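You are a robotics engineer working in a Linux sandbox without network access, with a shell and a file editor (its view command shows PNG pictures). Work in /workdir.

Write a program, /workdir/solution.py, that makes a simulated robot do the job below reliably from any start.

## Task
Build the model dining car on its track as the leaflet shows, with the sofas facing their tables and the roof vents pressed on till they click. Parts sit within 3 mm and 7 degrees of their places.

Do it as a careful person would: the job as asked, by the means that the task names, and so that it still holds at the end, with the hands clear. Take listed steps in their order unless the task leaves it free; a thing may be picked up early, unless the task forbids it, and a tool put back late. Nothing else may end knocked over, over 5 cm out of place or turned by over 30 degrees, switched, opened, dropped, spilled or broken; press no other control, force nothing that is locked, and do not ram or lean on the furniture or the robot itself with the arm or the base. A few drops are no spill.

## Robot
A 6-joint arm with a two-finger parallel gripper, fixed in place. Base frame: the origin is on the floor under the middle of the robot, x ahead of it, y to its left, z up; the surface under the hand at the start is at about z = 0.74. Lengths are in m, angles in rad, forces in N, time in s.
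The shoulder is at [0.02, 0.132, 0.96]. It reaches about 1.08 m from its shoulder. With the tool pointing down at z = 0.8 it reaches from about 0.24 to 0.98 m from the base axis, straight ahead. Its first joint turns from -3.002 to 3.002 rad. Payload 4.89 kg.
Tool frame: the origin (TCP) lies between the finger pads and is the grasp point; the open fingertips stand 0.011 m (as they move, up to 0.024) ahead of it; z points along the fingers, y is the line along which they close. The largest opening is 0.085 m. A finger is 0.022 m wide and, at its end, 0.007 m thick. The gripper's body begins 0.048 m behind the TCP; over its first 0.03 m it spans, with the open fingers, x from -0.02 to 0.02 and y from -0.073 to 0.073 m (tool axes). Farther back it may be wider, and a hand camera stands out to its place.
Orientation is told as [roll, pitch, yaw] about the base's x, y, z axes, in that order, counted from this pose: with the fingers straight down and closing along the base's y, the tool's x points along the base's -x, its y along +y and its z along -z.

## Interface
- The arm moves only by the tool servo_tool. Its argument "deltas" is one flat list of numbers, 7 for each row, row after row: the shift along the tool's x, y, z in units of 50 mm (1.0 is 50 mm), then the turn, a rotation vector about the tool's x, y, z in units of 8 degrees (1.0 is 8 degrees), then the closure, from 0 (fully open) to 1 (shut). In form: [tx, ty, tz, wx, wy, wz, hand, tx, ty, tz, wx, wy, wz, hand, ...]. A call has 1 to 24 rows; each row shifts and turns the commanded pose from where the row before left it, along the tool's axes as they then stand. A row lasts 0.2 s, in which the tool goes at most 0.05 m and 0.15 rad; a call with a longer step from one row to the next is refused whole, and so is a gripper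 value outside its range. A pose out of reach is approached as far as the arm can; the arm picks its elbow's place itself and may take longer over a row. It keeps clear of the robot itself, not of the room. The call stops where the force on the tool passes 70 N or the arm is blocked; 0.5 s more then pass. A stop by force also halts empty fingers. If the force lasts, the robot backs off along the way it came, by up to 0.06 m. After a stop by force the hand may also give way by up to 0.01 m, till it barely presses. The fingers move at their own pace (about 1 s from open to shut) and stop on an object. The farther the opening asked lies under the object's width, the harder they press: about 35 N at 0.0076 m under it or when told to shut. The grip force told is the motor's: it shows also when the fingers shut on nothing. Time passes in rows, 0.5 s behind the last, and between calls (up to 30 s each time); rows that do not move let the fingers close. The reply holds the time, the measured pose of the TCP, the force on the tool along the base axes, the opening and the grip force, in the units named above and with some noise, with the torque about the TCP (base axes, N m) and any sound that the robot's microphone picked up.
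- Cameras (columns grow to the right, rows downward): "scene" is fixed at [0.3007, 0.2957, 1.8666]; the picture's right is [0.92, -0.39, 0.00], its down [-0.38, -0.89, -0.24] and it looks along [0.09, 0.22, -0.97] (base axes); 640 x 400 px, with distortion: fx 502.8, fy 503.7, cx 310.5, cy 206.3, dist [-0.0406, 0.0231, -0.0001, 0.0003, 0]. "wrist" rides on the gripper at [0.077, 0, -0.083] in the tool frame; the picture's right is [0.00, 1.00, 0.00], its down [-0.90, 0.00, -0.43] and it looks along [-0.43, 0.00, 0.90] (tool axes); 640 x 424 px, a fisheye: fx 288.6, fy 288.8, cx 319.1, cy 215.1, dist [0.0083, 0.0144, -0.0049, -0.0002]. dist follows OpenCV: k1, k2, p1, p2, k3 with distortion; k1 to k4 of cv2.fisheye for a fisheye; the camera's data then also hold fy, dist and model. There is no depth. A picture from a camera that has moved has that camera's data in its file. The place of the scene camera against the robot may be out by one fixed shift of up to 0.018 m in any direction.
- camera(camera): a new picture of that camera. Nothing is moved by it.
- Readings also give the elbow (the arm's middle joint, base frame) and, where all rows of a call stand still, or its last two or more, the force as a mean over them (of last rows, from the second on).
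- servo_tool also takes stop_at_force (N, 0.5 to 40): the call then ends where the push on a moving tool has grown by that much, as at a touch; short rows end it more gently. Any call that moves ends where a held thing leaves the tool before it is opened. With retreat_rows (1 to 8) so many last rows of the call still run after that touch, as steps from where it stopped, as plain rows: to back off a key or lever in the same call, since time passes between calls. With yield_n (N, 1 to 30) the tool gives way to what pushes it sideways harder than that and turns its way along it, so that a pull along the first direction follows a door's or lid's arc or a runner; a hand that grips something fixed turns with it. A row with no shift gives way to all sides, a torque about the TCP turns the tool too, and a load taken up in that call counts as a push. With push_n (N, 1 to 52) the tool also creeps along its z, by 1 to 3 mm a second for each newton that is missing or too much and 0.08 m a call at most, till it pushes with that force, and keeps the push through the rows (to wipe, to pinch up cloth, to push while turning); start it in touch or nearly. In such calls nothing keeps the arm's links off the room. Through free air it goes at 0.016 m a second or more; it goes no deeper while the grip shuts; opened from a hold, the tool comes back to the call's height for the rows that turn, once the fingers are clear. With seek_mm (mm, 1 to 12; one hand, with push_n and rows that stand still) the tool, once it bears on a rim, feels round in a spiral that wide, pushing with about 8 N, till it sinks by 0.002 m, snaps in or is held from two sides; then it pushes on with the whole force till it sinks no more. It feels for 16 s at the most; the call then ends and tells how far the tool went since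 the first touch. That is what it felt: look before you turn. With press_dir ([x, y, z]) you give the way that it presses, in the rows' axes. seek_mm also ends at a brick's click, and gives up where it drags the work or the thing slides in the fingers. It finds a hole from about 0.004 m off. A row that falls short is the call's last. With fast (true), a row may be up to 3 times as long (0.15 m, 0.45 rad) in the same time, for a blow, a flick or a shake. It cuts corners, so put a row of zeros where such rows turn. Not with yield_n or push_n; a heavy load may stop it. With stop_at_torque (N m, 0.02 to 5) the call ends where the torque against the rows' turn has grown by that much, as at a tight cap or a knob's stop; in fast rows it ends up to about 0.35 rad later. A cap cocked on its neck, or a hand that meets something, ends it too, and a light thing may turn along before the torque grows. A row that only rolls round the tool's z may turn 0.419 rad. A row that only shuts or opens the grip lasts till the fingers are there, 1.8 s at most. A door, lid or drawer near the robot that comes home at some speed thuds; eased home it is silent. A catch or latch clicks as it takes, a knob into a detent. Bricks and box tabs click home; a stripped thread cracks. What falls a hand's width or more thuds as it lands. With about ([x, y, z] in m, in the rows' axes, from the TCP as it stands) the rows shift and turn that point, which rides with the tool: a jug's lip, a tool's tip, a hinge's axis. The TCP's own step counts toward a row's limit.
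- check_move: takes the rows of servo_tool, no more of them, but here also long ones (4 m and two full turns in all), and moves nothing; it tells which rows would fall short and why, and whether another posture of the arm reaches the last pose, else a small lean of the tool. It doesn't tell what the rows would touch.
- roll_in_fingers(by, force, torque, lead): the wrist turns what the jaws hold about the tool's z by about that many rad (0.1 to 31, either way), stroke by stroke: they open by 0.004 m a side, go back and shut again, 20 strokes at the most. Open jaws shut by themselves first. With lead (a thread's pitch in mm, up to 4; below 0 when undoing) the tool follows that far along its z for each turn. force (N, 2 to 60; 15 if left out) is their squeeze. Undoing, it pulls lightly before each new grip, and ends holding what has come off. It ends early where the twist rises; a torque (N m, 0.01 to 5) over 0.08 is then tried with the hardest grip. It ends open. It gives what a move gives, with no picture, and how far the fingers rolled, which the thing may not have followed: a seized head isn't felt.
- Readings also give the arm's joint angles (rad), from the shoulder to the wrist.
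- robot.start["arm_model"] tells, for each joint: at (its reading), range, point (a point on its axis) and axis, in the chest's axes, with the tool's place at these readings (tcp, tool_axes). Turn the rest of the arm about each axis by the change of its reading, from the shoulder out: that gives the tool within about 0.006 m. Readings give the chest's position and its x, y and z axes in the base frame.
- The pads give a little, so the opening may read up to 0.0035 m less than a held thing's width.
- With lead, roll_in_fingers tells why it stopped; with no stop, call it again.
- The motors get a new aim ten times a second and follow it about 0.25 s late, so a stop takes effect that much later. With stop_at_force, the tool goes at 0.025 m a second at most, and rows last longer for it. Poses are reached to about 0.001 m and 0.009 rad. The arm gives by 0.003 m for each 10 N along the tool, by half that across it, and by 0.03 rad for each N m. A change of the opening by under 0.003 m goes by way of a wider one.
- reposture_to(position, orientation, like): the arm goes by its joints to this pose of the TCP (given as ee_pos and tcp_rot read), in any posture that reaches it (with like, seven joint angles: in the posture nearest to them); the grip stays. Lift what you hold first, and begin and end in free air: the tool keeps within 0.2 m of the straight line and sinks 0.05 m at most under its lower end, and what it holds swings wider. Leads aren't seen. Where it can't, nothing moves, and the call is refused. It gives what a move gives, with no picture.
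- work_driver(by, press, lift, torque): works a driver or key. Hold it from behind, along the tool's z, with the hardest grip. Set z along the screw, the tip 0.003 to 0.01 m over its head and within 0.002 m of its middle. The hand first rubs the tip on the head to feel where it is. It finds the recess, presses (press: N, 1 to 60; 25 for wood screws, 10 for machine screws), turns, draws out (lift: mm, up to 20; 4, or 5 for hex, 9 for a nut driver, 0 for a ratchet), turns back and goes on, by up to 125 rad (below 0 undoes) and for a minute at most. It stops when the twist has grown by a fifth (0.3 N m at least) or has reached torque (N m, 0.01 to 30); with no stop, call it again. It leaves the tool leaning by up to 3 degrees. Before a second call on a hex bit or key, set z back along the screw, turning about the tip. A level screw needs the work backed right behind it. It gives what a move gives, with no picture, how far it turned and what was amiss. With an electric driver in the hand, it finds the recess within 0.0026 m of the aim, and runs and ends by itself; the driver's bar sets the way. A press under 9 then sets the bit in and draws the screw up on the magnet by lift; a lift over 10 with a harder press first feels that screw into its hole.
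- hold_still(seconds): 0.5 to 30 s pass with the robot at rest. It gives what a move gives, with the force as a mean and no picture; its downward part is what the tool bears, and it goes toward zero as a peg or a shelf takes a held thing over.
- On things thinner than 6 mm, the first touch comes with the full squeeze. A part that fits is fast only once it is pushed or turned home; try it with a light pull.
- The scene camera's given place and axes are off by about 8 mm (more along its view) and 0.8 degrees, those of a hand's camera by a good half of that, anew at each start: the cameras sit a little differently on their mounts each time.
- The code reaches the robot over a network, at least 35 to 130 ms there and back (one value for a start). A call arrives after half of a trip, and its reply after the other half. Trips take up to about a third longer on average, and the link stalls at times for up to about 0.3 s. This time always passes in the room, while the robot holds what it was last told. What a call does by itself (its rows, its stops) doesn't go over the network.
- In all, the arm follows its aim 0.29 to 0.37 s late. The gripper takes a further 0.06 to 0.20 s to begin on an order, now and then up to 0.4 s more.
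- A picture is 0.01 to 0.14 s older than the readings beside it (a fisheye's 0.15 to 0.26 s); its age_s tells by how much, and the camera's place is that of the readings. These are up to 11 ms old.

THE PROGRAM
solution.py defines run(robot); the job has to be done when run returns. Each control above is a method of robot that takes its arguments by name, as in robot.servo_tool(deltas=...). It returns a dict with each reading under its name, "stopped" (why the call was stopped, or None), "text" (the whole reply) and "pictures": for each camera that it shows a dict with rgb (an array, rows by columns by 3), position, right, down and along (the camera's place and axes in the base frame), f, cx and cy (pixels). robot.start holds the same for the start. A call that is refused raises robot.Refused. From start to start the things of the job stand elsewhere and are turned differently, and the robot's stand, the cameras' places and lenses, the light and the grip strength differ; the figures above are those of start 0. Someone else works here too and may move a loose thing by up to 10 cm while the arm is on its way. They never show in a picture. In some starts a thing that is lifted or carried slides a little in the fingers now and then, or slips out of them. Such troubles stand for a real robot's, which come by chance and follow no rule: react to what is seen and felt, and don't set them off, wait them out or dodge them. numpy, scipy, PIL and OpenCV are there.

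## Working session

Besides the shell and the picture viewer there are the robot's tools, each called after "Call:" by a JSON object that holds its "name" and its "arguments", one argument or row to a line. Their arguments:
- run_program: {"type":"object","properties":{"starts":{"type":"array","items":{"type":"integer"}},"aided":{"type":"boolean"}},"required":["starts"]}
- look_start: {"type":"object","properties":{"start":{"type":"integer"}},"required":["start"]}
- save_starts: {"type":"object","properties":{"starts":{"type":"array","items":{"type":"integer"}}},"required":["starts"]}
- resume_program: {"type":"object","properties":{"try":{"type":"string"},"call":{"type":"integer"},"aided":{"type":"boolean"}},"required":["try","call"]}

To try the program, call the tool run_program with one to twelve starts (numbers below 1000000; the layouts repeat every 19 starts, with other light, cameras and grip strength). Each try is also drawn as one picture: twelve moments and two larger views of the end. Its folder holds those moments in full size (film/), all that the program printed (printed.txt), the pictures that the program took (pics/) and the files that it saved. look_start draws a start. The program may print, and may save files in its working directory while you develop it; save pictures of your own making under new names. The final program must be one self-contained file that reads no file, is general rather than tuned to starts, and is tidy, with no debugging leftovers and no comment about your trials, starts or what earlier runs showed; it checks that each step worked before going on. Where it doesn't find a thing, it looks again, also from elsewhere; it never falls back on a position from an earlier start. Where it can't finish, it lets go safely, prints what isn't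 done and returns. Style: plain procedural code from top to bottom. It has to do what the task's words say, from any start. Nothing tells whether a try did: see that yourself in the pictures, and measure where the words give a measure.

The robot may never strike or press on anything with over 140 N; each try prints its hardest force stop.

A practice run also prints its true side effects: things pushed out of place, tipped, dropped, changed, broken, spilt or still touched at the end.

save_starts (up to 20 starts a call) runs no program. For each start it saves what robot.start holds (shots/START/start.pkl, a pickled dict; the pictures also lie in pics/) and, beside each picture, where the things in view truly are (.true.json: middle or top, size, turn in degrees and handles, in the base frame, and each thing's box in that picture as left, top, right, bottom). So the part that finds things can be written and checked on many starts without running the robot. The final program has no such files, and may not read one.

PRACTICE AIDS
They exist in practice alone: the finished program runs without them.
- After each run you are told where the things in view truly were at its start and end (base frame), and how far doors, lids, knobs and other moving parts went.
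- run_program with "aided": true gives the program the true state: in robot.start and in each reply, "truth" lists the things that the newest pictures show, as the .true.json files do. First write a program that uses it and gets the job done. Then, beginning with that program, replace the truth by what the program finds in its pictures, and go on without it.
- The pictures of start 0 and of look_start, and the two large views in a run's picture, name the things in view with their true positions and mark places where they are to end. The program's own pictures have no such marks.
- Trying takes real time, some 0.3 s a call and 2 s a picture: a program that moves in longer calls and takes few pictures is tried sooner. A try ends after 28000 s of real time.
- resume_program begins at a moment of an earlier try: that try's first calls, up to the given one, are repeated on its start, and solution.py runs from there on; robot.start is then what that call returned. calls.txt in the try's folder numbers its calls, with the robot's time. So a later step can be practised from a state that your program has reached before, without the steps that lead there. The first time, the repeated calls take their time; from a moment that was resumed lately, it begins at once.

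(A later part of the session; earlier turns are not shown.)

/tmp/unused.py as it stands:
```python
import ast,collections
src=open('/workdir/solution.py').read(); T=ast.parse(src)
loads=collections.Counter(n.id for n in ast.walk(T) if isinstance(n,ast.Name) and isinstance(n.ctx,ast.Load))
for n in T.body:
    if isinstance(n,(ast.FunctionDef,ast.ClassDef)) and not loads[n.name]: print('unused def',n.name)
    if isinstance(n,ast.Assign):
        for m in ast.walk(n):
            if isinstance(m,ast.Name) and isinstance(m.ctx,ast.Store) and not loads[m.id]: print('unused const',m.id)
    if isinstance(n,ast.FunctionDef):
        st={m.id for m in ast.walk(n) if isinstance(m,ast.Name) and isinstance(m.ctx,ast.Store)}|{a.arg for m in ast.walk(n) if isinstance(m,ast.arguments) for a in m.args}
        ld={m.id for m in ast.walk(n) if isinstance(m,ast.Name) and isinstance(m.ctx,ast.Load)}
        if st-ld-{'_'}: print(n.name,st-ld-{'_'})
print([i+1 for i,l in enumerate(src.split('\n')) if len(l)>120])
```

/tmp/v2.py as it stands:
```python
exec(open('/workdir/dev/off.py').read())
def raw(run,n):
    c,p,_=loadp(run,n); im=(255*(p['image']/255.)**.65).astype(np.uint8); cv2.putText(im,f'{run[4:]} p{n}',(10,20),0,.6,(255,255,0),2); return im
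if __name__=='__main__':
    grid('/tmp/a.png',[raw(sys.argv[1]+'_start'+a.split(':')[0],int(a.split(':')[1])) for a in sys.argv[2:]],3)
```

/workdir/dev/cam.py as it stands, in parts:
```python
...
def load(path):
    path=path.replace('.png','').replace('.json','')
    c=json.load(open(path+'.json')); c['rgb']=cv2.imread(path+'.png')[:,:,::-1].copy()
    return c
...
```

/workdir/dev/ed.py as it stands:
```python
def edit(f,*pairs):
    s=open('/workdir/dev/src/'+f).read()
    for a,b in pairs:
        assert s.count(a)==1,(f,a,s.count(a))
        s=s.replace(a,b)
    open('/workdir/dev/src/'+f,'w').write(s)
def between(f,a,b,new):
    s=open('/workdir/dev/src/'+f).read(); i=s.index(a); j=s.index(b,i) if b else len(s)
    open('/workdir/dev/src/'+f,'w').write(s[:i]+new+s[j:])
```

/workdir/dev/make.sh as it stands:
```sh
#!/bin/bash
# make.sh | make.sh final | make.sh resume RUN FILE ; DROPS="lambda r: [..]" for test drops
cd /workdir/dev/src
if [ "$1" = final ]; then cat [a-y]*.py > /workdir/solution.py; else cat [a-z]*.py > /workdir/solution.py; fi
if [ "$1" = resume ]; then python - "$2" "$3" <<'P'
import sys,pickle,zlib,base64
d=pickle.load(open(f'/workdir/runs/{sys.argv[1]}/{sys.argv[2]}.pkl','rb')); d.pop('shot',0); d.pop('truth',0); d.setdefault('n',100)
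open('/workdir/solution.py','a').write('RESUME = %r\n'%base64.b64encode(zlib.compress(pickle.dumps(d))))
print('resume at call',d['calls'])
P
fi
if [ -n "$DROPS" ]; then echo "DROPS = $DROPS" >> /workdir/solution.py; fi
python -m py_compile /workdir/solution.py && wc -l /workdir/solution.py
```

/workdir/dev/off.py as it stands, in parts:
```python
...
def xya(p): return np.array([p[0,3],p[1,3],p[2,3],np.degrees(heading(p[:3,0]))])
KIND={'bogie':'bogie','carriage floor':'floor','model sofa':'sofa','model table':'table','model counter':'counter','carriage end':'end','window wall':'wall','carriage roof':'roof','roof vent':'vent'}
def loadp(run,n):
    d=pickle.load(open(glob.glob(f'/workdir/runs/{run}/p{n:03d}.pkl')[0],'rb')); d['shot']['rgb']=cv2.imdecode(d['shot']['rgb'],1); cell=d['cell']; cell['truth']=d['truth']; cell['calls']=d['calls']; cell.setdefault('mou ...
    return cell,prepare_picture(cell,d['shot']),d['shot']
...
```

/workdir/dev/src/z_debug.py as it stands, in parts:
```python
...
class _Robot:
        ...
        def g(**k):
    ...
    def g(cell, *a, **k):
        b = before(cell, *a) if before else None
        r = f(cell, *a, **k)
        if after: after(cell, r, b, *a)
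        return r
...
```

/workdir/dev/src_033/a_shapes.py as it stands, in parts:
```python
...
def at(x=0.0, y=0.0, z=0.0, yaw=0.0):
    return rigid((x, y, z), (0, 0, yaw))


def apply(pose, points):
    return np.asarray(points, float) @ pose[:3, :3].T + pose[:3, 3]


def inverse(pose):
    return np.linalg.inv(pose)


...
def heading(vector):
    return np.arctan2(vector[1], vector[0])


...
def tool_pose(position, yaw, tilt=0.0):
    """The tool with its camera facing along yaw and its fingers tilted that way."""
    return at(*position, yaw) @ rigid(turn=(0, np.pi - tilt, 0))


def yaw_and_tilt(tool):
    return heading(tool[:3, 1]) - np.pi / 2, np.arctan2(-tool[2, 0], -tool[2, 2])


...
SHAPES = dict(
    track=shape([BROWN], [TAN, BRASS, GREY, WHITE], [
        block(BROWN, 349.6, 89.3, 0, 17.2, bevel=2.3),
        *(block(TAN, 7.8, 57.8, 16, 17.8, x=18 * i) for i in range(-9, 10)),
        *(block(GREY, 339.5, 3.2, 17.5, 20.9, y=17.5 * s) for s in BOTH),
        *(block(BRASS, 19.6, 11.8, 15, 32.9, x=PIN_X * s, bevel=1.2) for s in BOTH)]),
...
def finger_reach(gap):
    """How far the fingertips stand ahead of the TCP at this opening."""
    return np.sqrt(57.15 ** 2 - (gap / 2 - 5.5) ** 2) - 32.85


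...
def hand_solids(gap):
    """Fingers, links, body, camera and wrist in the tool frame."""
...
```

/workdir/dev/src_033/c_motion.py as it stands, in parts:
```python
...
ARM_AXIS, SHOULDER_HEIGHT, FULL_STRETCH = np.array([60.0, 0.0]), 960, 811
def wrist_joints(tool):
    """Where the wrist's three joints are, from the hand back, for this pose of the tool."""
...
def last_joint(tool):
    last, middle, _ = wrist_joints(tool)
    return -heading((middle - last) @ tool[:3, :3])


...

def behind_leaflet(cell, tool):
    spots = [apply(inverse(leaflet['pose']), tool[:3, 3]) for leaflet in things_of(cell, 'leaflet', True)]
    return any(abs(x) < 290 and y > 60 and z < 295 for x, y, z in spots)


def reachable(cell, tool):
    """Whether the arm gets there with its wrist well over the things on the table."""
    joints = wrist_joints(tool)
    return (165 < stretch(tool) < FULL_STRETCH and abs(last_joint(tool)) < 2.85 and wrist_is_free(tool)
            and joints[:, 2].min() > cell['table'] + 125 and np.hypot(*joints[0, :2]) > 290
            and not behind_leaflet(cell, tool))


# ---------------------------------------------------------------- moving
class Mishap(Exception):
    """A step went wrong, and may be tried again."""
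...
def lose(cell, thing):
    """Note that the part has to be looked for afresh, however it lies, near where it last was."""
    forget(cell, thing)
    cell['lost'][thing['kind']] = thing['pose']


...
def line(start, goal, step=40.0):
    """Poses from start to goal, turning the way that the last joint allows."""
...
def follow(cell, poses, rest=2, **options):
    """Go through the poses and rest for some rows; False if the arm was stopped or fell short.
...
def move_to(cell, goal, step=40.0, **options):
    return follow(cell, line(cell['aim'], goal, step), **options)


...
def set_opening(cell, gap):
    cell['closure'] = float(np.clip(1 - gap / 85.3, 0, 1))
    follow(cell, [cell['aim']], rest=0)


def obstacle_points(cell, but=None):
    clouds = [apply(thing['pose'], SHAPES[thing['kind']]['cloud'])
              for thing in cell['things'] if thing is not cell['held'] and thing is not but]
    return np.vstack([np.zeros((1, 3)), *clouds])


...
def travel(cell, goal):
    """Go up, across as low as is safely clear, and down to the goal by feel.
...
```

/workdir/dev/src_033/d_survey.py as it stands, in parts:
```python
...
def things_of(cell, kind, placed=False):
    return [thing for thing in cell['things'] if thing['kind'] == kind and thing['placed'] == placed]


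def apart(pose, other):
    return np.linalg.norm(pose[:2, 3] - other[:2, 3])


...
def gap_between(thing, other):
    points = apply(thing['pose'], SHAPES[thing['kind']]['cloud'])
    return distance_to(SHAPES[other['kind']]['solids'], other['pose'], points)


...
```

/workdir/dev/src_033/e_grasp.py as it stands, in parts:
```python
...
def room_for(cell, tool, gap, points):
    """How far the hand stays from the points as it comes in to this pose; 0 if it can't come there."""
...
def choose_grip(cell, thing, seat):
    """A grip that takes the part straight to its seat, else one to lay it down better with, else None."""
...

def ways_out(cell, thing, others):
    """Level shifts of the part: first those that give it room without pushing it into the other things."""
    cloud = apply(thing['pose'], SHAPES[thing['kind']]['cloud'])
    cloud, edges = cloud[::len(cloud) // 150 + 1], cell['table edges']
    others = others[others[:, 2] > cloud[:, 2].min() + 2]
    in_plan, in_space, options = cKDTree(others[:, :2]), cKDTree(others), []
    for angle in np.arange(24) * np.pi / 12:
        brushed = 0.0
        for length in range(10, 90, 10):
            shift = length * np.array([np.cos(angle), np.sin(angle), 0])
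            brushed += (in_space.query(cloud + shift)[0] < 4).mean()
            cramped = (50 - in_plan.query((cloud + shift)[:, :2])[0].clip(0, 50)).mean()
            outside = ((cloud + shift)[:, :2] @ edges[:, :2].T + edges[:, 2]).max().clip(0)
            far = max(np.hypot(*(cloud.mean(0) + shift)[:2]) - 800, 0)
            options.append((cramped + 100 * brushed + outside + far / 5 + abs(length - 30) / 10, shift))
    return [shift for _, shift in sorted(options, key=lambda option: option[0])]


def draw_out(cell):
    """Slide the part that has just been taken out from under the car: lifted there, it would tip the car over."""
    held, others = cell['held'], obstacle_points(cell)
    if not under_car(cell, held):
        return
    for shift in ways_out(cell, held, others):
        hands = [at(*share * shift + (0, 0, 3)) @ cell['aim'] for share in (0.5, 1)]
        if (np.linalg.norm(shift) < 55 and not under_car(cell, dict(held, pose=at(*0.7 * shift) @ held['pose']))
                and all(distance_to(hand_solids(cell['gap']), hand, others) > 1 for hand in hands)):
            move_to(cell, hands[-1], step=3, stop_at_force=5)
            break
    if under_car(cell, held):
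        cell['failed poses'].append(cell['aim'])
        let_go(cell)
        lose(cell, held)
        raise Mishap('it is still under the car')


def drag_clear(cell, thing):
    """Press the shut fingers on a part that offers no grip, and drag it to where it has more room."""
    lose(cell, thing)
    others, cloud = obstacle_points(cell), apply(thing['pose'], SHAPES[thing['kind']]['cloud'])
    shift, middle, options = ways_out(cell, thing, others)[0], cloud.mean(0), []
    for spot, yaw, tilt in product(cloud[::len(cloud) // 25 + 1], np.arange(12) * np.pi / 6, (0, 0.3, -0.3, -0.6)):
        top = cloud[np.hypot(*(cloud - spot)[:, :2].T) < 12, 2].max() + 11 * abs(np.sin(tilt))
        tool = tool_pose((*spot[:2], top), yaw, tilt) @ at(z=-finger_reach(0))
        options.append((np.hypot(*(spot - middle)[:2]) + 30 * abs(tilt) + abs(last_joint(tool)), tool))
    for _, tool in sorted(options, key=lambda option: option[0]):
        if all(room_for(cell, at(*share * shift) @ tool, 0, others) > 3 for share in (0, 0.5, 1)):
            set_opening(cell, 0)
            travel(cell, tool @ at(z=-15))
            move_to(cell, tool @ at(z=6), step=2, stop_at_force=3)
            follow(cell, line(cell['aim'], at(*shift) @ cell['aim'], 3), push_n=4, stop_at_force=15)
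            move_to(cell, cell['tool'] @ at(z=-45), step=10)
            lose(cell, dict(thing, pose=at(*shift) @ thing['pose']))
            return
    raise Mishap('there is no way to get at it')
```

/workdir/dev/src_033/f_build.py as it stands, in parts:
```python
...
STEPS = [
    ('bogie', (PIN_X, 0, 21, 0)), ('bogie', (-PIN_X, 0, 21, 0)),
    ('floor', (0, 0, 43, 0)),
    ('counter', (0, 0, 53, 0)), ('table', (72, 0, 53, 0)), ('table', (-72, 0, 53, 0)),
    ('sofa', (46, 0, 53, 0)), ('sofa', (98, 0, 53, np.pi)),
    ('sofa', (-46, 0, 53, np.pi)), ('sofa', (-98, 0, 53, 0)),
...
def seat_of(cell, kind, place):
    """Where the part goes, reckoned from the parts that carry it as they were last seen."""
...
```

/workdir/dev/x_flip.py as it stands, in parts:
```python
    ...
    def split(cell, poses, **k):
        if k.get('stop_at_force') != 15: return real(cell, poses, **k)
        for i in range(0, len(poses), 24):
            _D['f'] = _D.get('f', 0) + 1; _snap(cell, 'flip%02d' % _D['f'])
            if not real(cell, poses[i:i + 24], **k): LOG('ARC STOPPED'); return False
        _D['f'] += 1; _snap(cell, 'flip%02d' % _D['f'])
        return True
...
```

```bash
cd /workdir; sed -n 1,25p runs/032_start73/log.txt | cut -c1-200; sed -n 140,150p runs/032_start73/log.txt | cut -c1-200; python /tmp/v2.py 032 73:90 73:91 73:92 73:93; grep -n "^30[0-3]\|^29[5-9]" runs/032_start73/calls.txt | cut -c1-300
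```

```text
[0 0s] test drops at steps [5, 2, 16]
[27 69s] p013 [ 465.   99. 1045. -168.] 24.3s +floor(459,80,95|1.90) +roof(320,-171,90|1.57) +bogie(442,-229,66|1.69) +bogie(503,442,82|1.62) +counter(438,536,-1|1.63) +table(379,74,53|1.89) +table(44
[29 78s] p014 [ 734.   99. 1045. -172.] 1.8s +leaflet(800,106,-96|0.80) +rack(684,396,94|1.77)
[31 84s] p015 [ 684.  395.  942. -150.] 0.9s
[31 84s] fix [-0.4   4.11 -6.61  2.95 -0.32  9.02] [-0.23 -0.65  0.  ] [ 76.87  -0.   -83.07] table 740.50 real 162
    bogie [ 442.44 -228.94  740.5    65.86] 1.69 False
    bogie [503.8  442.51 740.5   82.66] 1.62 False
    counter [437.93 536.18 740.5   -1.4 ] 1.63 False
    empty_rack [683.98 395.54 740.5   94.07] 1.67 True
    end [ 636.93 -221.89  740.5     6.06] 1.76 False
    end [ 480.04 -323.21  740.5  -155.37] 1.72 False
    floor [458.99  79.59 740.5   95.13] 1.90 False
    leaflet [799.51 106.39 740.5  -96.48] 0.80 True
    roof [ 320.33 -170.72  740.5    89.88] 1.57 False
    sofa [505.96 346.2  740.5  -64.73] 1.91 False
    sofa [389.86 269.5  740.5  139.96] 1.76 False
    sofa [ 427.2  -134.68  740.5  -109.46] 1.61 False
    sofa [ 571.4  -310.47  740.5   127.9 ] 1.79 False
    table [378.96  74.19 740.5   52.73] 1.89 False
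    table [446.18 354.2  740.5   16.53] 1.74 False
    track [564.68  99.4  740.5  -89.97] 1.64 True
    vent [ 696.97 -140.6   740.5    -0.1 ] 1.73 False
    vent [ 608.05 -150.74  740.5    -5.92] 1.63 False
    wall [659.05 393.76 746.5   94.07] 1.67 False
    wall [708.92 397.31 746.5   94.07] 1.67 False
[256 707s] LOCATE p070-073 46s [464.68  99.36 740.5  -89.97] -> None
[277 794s] LOCATE p074-082 115s [734.68  99.48 740.5  -89.97] -> None
[286 827s] LOCATE p083-086 48s [524.51 479.38 740.5  -89.97] -> None
[295 866s] LOCATE p087-090 58s [ 524.85 -280.62  740.5   -89.97] -> None
[302 903s] STOPPED stopped in row 11: the force on the tool passed its limit at 78 N (the readings are from after the stop); the commanded pose is now the measured one [1.5, -0.2, -2.6]
[302 903s] MISHAP table the arm did not get to where it had to go (next t10) tool [ 838.47  360.85 1001.4    63.98] line ['g', 'find_part', 'g', 'locate', 'look_from', 'travel']
[305 910s] p093 [ 465.  100. 1047. -168.] 2.5s +roof(321,-171,90|1.54) -vent(607,-151,-6|1.63) -vent(697,-140,-0|1.67)
[307 916s] p094 [ 735.  100. 1045. -172.] 1.9s +vent(714,-143,-6|1.57)
[309 922s] p095 [ 525.  480. 1047. -138.] 1.5s -roof(658,56,89|1.53)
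[312 930s] p096 [ 526. -280. 1045.  152.] 1.6s -sofa(427,-135,-109|1.46) -vent(714,-143,-6|1.57)
[315 938s] p097 [ 704.  380. 1046. -152.] 1.1s
295:295 865.6 s camera
296:296 887.3 s servo_tool
297:297 888.5 s servo_tool
298:298 888.5 s camera
299:299 895.0 s servo_tool
300:300 897.2 s servo_tool
301:301 897.3 s camera
302:302 903.2 s servo_tool
303:303 908.9 s servo_tool
```

View /tmp/a.png

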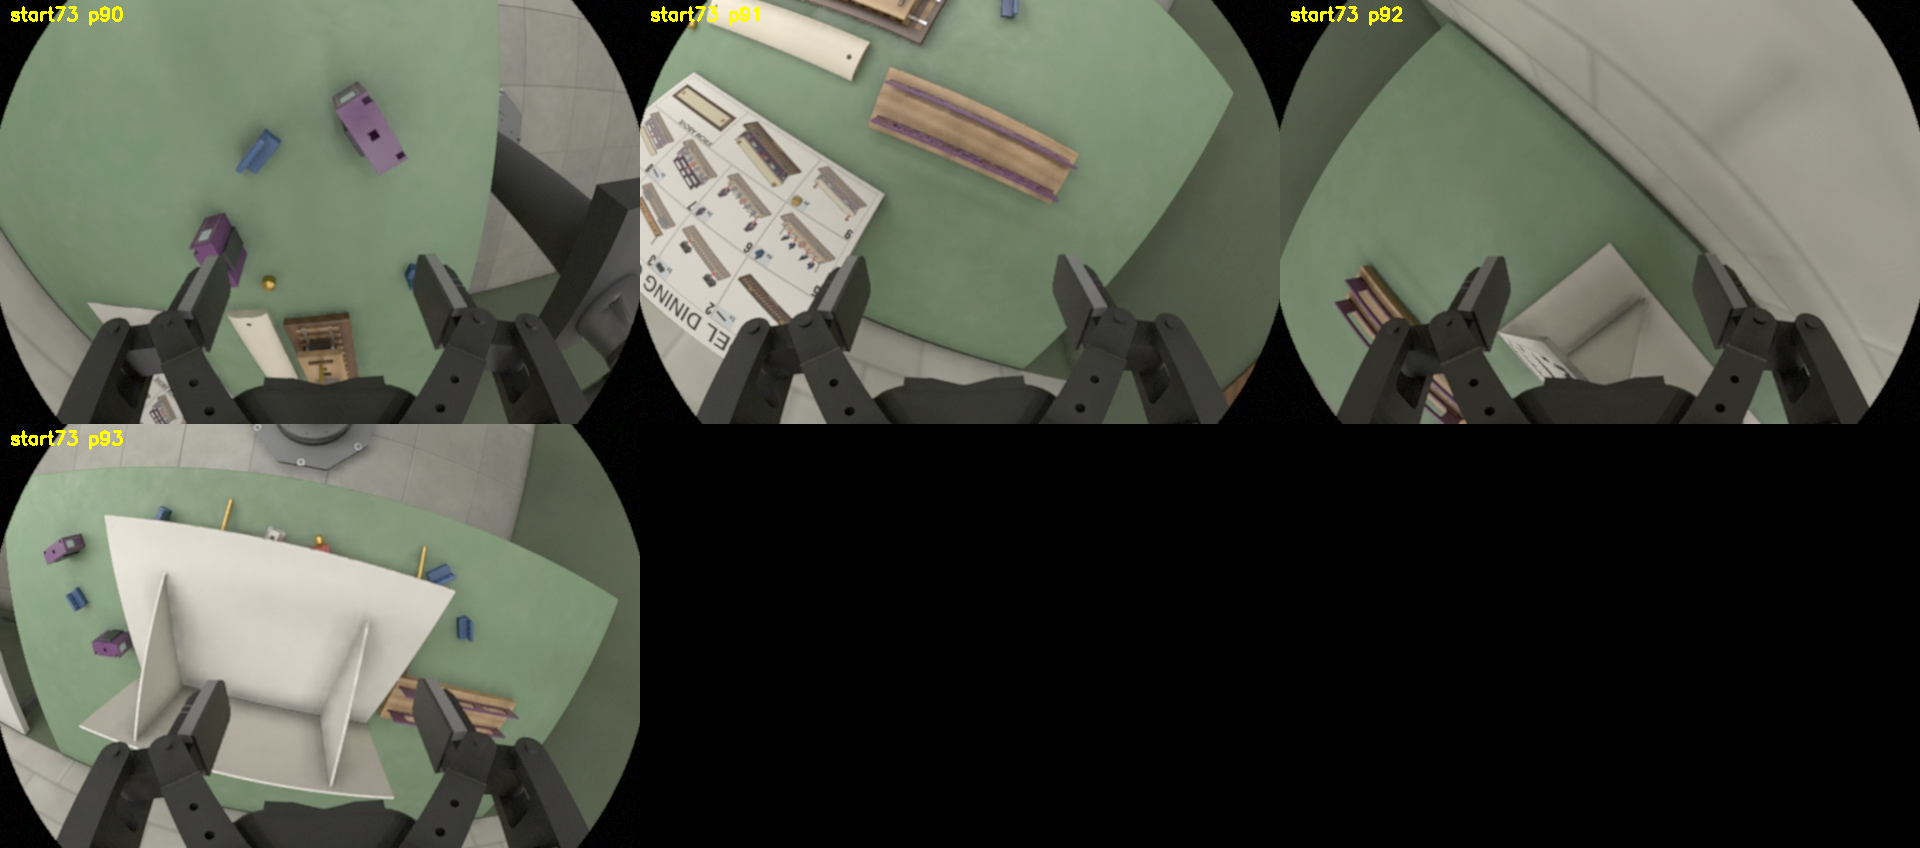

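```bash
cd /workdir; cat dev/ed.py; cp -r dev/src dev/src_034; cat > /tmp/e1.py <<'E'
exec(open('/workdir/dev/ed.py').read())
between('c_motion.py','def behind_leaflet','def reachable','''def behind_leaflet(cell, tool):
    """Whether any of the hand or of the arm's links is behind the leaflet's face, where it could tip it over."""
    joints = np.vstack([wrist_joints(tool), (*ARM_AXIS, SHOULDER_HEIGHT)])
    links = np.linspace(joints[:-1], joints[1:], 12).reshape(-1, 3)
    hand = apply(tool, np.vstack([part['corners'] for part in hand_solids(40)]))
    for leaflet, (points, girth) in product(things_of(cell, 'leaflet', True), ((hand, 0), (links, 55))):
        x, y, z = apply(inverse(leaflet['pose']), points).T
        if ((abs(x) < 210 + girth) & (y > 0.577 * z - girth) & (z < 257 + girth)).any():
            return True
    return False


''')
between('e_grasp.py','def ways_out','def draw_out','''def ways_out(cell, thing):
    """Level shifts of the part: first those that give it room without pushing it into the other things."""
    others = [other for other in cell['things'] if other is not thing]
    cloud, points = apply(thing['pose'], SHAPES[thing['kind']]['cloud']), obstacle_points(cell, but=thing)
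    in_plan, edges = cKDTree(points[points[:, 2] > cloud[:, 2].min() + 2, :2]), cell['table edges']
    touch, options = min(0, *(gap_between(thing, other) for other in others)) - 1, []
    for angle in heading(cell['track']['pose'][:3, 0]) + np.arange(24) * np.pi / 12:
        pushed = 0.0
        for length in range(10, 130, 10):
            shift = length * np.array([np.cos(angle), np.sin(angle), 0])
            moved, plan = dict(thing, pose=at(*shift) @ thing['pose']), (cloud + shift)[:, :2]
            pushed += sum(max(touch - gap_between(moved, other), 0) for other in others)
            cramped = (50 - in_plan.query(plan)[0].clip(0, 50)).mean()
            outside = (plan @ edges[:, :2].T + edges[:, 2]).max().clip(0)
            far = max(np.hypot(*plan.mean(0)) - 800, 0)
            detour = abs(length - 30) / (5 + SHAPES[thing['kind']]['radius'] / 5)
            options.append((cramped + 10 * pushed + outside + far / 5 + detour, shift))
    return [shift for _, shift in sorted(options, key=lambda option: option[0])]


''')
edit('e_grasp.py',('ways_out(cell, held, others)','ways_out(cell, held)'))
between('e_grasp.py','def drag_clear',None,'''def pressing_poses(thing):
    """Poses in which the shut fingertips bear on the part from above, first the upright ones near its middle."""
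    cloud, options = apply(thing['pose'], SHAPES[thing['kind']]['cloud']), []
    for spot, yaw, tilt in product(cloud[::len(cloud) // 25 + 1], np.arange(12) * np.pi / 6, (0, 0.3, -0.3, 0.6, -0.6)):
        top = cloud[np.hypot(*(cloud - spot)[:, :2].T) < 12, 2].max() + 11 * abs(np.sin(tilt))
        tool = tool_pose((*spot[:2], top), yaw, tilt) @ at(z=-finger_reach(0))
        options.append((np.hypot(*(spot - cloud.mean(0))[:2]) + 30 * abs(tilt) + abs(last_joint(tool)), tool))
    return [tool for _, tool in sorted(options, key=lambda option: option[0])]


def drag_clear(cell, thing):
    """Press the shut fingers on a part that offers no grip, and drag it to where it has more room."""
    lose(cell, thing)
    others = obstacle_points(cell)
    tools = list(islice((tool for tool in pressing_poses(thing) if room_for(cell, tool, 0, others) > 3), 60))
    for shift, tool in product(ways_out(cell, thing)[:40], tools):
        if all(room_for(cell, at(*share * shift) @ tool, 0, others) > 3 for share in (1, 0.7, 0.35)):
            set_opening(cell, 0)
            travel(cell, tool @ at(z=-15))
            move_to(cell, tool @ at(z=6), step=2, stop_at_force=3)
            follow(cell, line(cell['aim'], at(*shift) @ cell['aim'], 3), push_n=4, stop_at_force=15)
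            move_to(cell, cell['tool'] @ at(z=-45), step=10)
            lose(cell, dict(thing, pose=at(*shift) @ thing['pose']))
            return
    raise Mishap('there is no way to get at it')


''')
E

```

```text
def edit(f,*pairs):
    s=open('/workdir/dev/src/'+f).read()
    for a,b in pairs:
        assert s.count(a)==1,(f,a,s.count(a))
        s=s.replace(a,b)
    open('/workdir/dev/src/'+f,'w').write(s)
def between(f,a,b,new):
    s=open('/workdir/dev/src/'+f).read(); i=s.index(a); j=s.index(b,i) if b else len(s)
    open('/workdir/dev/src/'+f,'w').write(s[:i]+new+s[j:])
```

```bash
cd /workdir; python /tmp/e1.py; cat > /tmp/q2.py <<'E'
exec(open('/workdir/dev/off.py').read())
def show(g): return None if g is None else ('SHIFT' if g['rest'] is not None else 'fit', np.degrees(yaw_and_tilt(g['pose']@g['way'][0])).round().tolist(), g['width'], g['opening'], g['tool'][:3,3], round(g['cost'],1))
# RUN:TRY:KIND:STEP  (state at the start of a try, with the lost part put where it was lost)
for a in sys.argv[1:]:
    run,n,kind,si=a.split(':'); c=pickle.load(open(f'/workdir/runs/{run}/t{int(n):02d}.pkl','rb'))['cell']
    t=dict(kind=kind,pose=c['lost'].pop(kind),placed=False); c['things'].append(t)
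    t0=time.time(); g=choose_grip(c,t,seat_of(c,*STEPS[int(si)])); print(a,xya(t['pose']),'tilt',np.degrees(np.arccos(t['pose'][2,2])).round(),show(g),'%.1fs'%(time.time()-t0))
    for k in range(4):
        t0=time.time(); W=ways_out(c,t); T=c['track']['pose'][:3,:3]; print('  ways out (track axes)',[(T.T@w).round()[:2].tolist() for w in W[:5]],'%.1fs'%(time.time()-t0))
        others=obstacle_points(c,but=t)
        tools = list(islice((tool for tool in pressing_poses(t) if room_for(c, tool, 0, others) > 3), 60))
        r=next(((s,tool) for s,tool in product(W[:40],tools) if all(room_for(c, at(*share * s) @ tool, 0, others) > 3 for share in (1, 0.7, 0.35))),None)
        print('  tools',len(tools), r and ((T.T@r[0]).round(), np.degrees(yaw_and_tilt(r[1])).round()),'%.1fs'%(time.time()-t0))
        if not r: break
        t['pose']=at(*r[0])@t['pose']; g=choose_grip(c,t,seat_of(c,*STEPS[int(si)])); print('  then',show(g))
        if g: break
E
python /tmp/q2.py 034_start85:8:counter:3; grep -n "MISHAP\|DRAGGED" runs/034_start84/log.txt | cut -c1-150; ls runs/034_start84/t*
```

```text
034_start85:8:counter:3 [ 406.65  865.54  740.37 -114.83] tilt 0.0 ('SHIFT', [0.0, 30.0], 22, np.float64(46.2), array([-0.  , -8.12, 32.29]), np.float64(13.9)) 8.1s
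  ways out (track axes) [[-21.0, -77.0], [-18.0, -68.0], [-40.0, -69.0], [-35.0, -61.0], [-30.0, -52.0]] 2.6s
  tools 60 (array([-21., -77.,   0.]), array([ 0., 17.])) 6.4s
  then ('SHIFT', [-25.0, 0.0], 22, np.int64(33), array([-0.  , -0.07, 26.01]), np.float64(2.9))
116:[174 363s] MISHAP sofa it slipped out of the fingers (next t08) tool [734.1  407.03 824.5  -92.39] line ['insert', 'travel', 'partial', 'set_openi
227:[368 827s] MISHAP wall it slipped out of the fingers (next t16) tool [573.3  505.13 911.3  -44.9 ] line ['insert', 'travel', 'partial', 'set_openi
244:[393 909s] MISHAP wall it could not be taken (next t17) tool [583.4  513.43 790.8  134.91] line ['g', 'g', 'pick_up']
261:[415 996s] DRAGGED wall [608.2  538.08 742.36 135.16] -> [588.2  538.08 742.36 135.16] 29s
278:[437 1070s] DRAGGED wall [607.17 538.63 742.36 135.07] -> [589.85 548.63 742.36 135.07] 21s
295:[459 1150s] DRAGGED wall [598.64 546.72 742.36 -44.95] -> [591.57 539.65 742.36 -44.95] 25s
312:[480 1232s] DRAGGED wall [599.21 546.8  742.36 135.23] -> [599.21 526.8  742.36 135.23] 33s
329:[502 1304s] DRAGGED wall [599.44 546.3  742.36 -44.83] -> [592.37 539.23 742.36 -44.83] 24s
346:[524 1376s] DRAGGED wall [599.34 546.2  742.36 -44.95] -> [592.27 539.13 742.36 -44.95] 21s
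363:[545 1450s] DRAGGED wall [599.53 546.33 742.36 135.11] -> [592.46 539.26 742.36 135.11] 22s
380:[566 1524s] DRAGGED wall [599.53 546.45 742.36 -44.79] -> [592.46 539.38 742.36 -44.79] 22s
397:[587 1596s] DRAGGED wall [599.21 546.1  742.36 -44.96] -> [592.14 539.03 742.36 -44.96] 22s
414:[608 1680s] DRAGGED wall [599.4  546.24 742.36 -44.93] -> [592.33 539.17 742.36 -44.93] 34s
431:[629 1765s] DRAGGED wall [599.24 546.36 742.36 -44.73] -> [592.17 539.29 742.36 -44.73] 38s
448:[652 1852s] DRAGGED wall [599.47 545.9  742.36 -44.96] -> [592.4  538.83 742.36 -44.96] 34s
runs/034_start84/t01.pkl
runs/034_start84/t02.pkl
runs/034_start84/t03.pkl
runs/034_start84/t04.pkl
runs/034_start84/t05.pkl
runs/034_start84/t06.pkl
runs/034_start84/t07.pkl
runs/034_start84/t08.pkl
runs/034_start84/t09.pkl
runs/034_start84/t10.pkl
runs/034_start84/t11.pkl
runs/034_start84/t12.pkl
runs/034_start84/t13.pkl
runs/034_start84/t14.pkl
runs/034_start84/t15.pkl
runs/034_start84/t16.pkl
runs/034_start84/t17.pkl
runs/034_start84/t18.pkl
runs/034_start84/t19.pkl
runs/034_start84/t20.pkl
runs/034_start84/t21.pkl
runs/034_start84/t22.pkl
runs/034_start84/t23.pkl
runs/034_start84/t24.pkl
runs/034_start84/t25.pkl
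runs/034_start84/t26.pkl
runs/034_start84/t27.pkl
runs/034_start84/t28.pkl
```

```bash
cd /workdir; cat > /tmp/q3.py <<'E'
exec(open('/tmp/q2.py').read().split('# RUN')[0])
for run,n,kind,si in (('034_start84',88,'wall',12),('034_start84',106,'wall',12)):
    c,p,_=loadp(run,n); c['failed poses']=[]; c['lost']={}
    t=min(things_of(c,kind),key=lambda t:apart(t['pose'],c['tool']))
    T=c['track']['pose'][:3,:3]
    print([(x['kind'],apply(inverse(c['track']['pose']),x['pose'][:3,3]).round()[:2].tolist()) for x in c['things']])
    for k in range(4):
        t0=time.time(); W=ways_out(c,t); print('  ways out (track axes)',[(T.T@w).round()[:2].tolist() for w in W[:5]],'%.1fs'%(time.time()-t0))
        others=obstacle_points(c,but=t)
        tools = list(islice((tool for tool in pressing_poses(t) if room_for(c, tool, 0, others) > 3), 60))
        r=next(((s,tool) for s,tool in product(W[:40],tools) if all(room_for(c, at(*share * s) @ tool, 0, others) > 3 for share in (1, 0.7, 0.35))),None)
        print('  tools',len(tools), r and ((T.T@r[0]).round(), np.degrees(yaw_and_tilt(r[1])).round()),'%.1fs'%(time.time()-t0))
        if not r: break
        t['pose']=at(*r[0])@t['pose']; g=choose_grip(c,t,seat_of(c,*STEPS[int(si)])); print('  then',show(g))
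        if g: break
E
python /tmp/q3.py
```

```text
[('track', [0.0, 0.0]), ('leaflet', [1.0, 220.0]), ('floor', [-0.0, -0.0]), ('empty_rack', [-362.0, 133.0]), ('roof', [35.0, 127.0]), ('bogie', [112.0, 0.0]), ('bogie', [-112.0, 0.0]), ('counter', [-0.0, -1.0]), ('table', [-72.0, -0.0]), ('table', [72.0, -1.0]), ('sofa', [-46.0, -0.0]), ('end', [-138.0, -0.0]), ('vent', [369.0, -120.0]), ('vent', [212.0, -147.0]), ('end', [137.0, -0.0]), ('wall', [-363.0, 158.0]), ('sofa', [-98.0, -0.0]), ('sofa', [46.0, -0.0]), ('sofa', [98.0, -0.0])]
  ways out (track axes) [[-0.0, -120.0], [31.0, -116.0], [-0.0, -110.0], [28.0, -106.0], [60.0, -104.0]] 2.8s
  tools 60 (array([  -0., -120.,   -0.]), array([60.,  0.])) 5.2s
  then ('fit', [-222.0, -0.0], 4, 15, array([ 0.  ,  0.  , 55.19]), np.float64(1.6))
[('track', [0.0, 0.0]), ('leaflet', [1.0, 220.0]), ('floor', [-0.0, -0.0]), ('empty_rack', [-362.0, 133.0]), ('roof', [35.0, 127.0]), ('bogie', [112.0, 0.0]), ('bogie', [-112.0, 0.0]), ('counter', [-0.0, -1.0]), ('table', [-72.0, -0.0]), ('table', [72.0, -1.0]), ('sofa', [-46.0, -0.0]), ('end', [-138.0, -0.0]), ('vent', [369.0, -120.0]), ('vent', [212.0, -147.0]), ('end', [137.0, -0.0]), ('wall', [-363.0, 158.0]), ('sofa', [-98.0, -0.0]), ('sofa', [46.0, -0.0]), ('sofa', [98.0, -0.0])]
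  ways out (track axes) [[-0.0, -120.0], [31.0, -116.0], [-0.0, -110.0], [28.0, -106.0], [60.0, -104.0]] 3.6s
  tools 60 (array([  -0., -120.,   -0.]), array([60.,  0.])) 5.9s
  then ('fit', [-222.0, -0.0], 4, 15, array([ 0.  ,  0.  , 55.19]), np.float64(1.6))
```

```bash
cd /workdir; cat > /tmp/q3.py <<'E'
exec(open('/tmp/q2.py').read().split('# RUN')[0])
for run,n,kind,si,back in (('034_start84',18,'wall',12,(20,0)),('034_start84',20,'wall',12,(7.07,7.07))):
    c=pickle.load(open(f'/workdir/runs/{run}/t{int(n):02d}.pkl','rb'))['cell']
    t=dict(kind=kind,pose=at(*back)@c['lost'].pop(kind),placed=False); c['things'].append(t)
    T=c['track']['pose'][:3,:3]
    print([(x['kind'],apply(inverse(c['track']['pose']),x['pose'][:3,3]).round()[:2].tolist()) for x in c['things'] if not x['placed']])
    for k in range(4):
        t0=time.time(); W=ways_out(c,t); print('  ways out (track axes)',[(T.T@w).round()[:2].tolist() for w in W[:5]],'%.1fs'%(time.time()-t0))
        others=obstacle_points(c,but=t)
        tools = list(islice((tool for tool in pressing_poses(t) if room_for(c, tool, 0, others) > 3), 60))
        r=next(((s,tool) for s,tool in product(W[:40],tools) if all(room_for(c, at(*share * s) @ tool, 0, others) > 3 for share in (1, 0.7, 0.35))),None)
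        print('  tools',len(tools), r and ((T.T@r[0]).round(), np.degrees(yaw_and_tilt(r[1])).round()),'%.1fs'%(time.time()-t0))
        if not r: break
        t['pose']=at(*r[0])@t['pose']; g=choose_grip(c,t,seat_of(c,*STEPS[int(si)])); print('  then',show(g))
        if g: break
E
python /tmp/q3.py; grep -l DRAGGED runs/03*/log.txt
```

```text
[('roof', [35.0, 128.0]), ('vent', [369.0, -120.0]), ('vent', [212.0, -147.0]), ('wall', [-363.0, 158.0]), ('wall', [-1.0, 95.0])]
  ways out (track axes) [[-120.0, 0.0], [120.0, -0.0], [-110.0, 0.0], [-100.0, 0.0], [-90.0, 0.0]] 6.8s
  tools 60 (array([-120.,    0.,    0.]), array([ 30., -17.])) 13.2s
  then ('SHIFT', [-225.0, -0.0], 49.6, 60.6, array([-84.  ,  19.64,  24.8 ]), np.float64(5.6))
[('roof', [35.0, 127.0]), ('vent', [369.0, -120.0]), ('vent', [212.0, -147.0]), ('wall', [-363.0, 158.0]), ('wall', [-13.0, 94.0])]
  ways out (track axes) [[-120.0, 0.0], [-110.0, 0.0], [-100.0, 0.0], [-90.0, 0.0], [-80.0, 0.0]] 4.9s
  tools 60 (array([-120.,    0.,    0.]), array([ 30., -17.])) 13.2s
  then None
  ways out (track axes) [[-50.0, 0.0], [-60.0, 0.0], [-40.0, 0.0], [-30.0, 0.0], [-20.0, 0.0]] 5.0s
  tools 60 (array([-50.,   0.,   0.]), array([ 30., -17.])) 13.4s
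  then None
  ways out (track axes) [[-20.0, 0.0], [-10.0, 0.0], [10.0, -0.0], [20.0, -0.0], [30.0, -0.0]] 4.7s
  tools 60 (array([-20.,   0.,   0.]), array([-90.,   0.])) 10.1s
  then ('SHIFT', [-225.0, -0.0], 49.6, 60.6, array([ 0.  , 19.64, 24.8 ]), np.float64(1.0))
runs/031_start53/log.txt
runs/031_start59/log.txt
runs/031_start60/log.txt
runs/031_start62/log.txt
runs/032_start72/log.txt
runs/032_start82/log.txt
runs/034_start84/log.txt
```

```bash
cd /workdir; unset DROPS; dev/make.sh final; python /tmp/unused.py; tail -5 solution.py
```

```text
1818 /workdir/solution.py
unused def run
[]
        build(cell)
        print('The dining car is built.')
    except Unfinished as trouble:
        print(f'Not finished: {trouble}. Not in place:', ', '.join(kind for kind, _ in steps_left(cell)))
    clear_away(cell)
```

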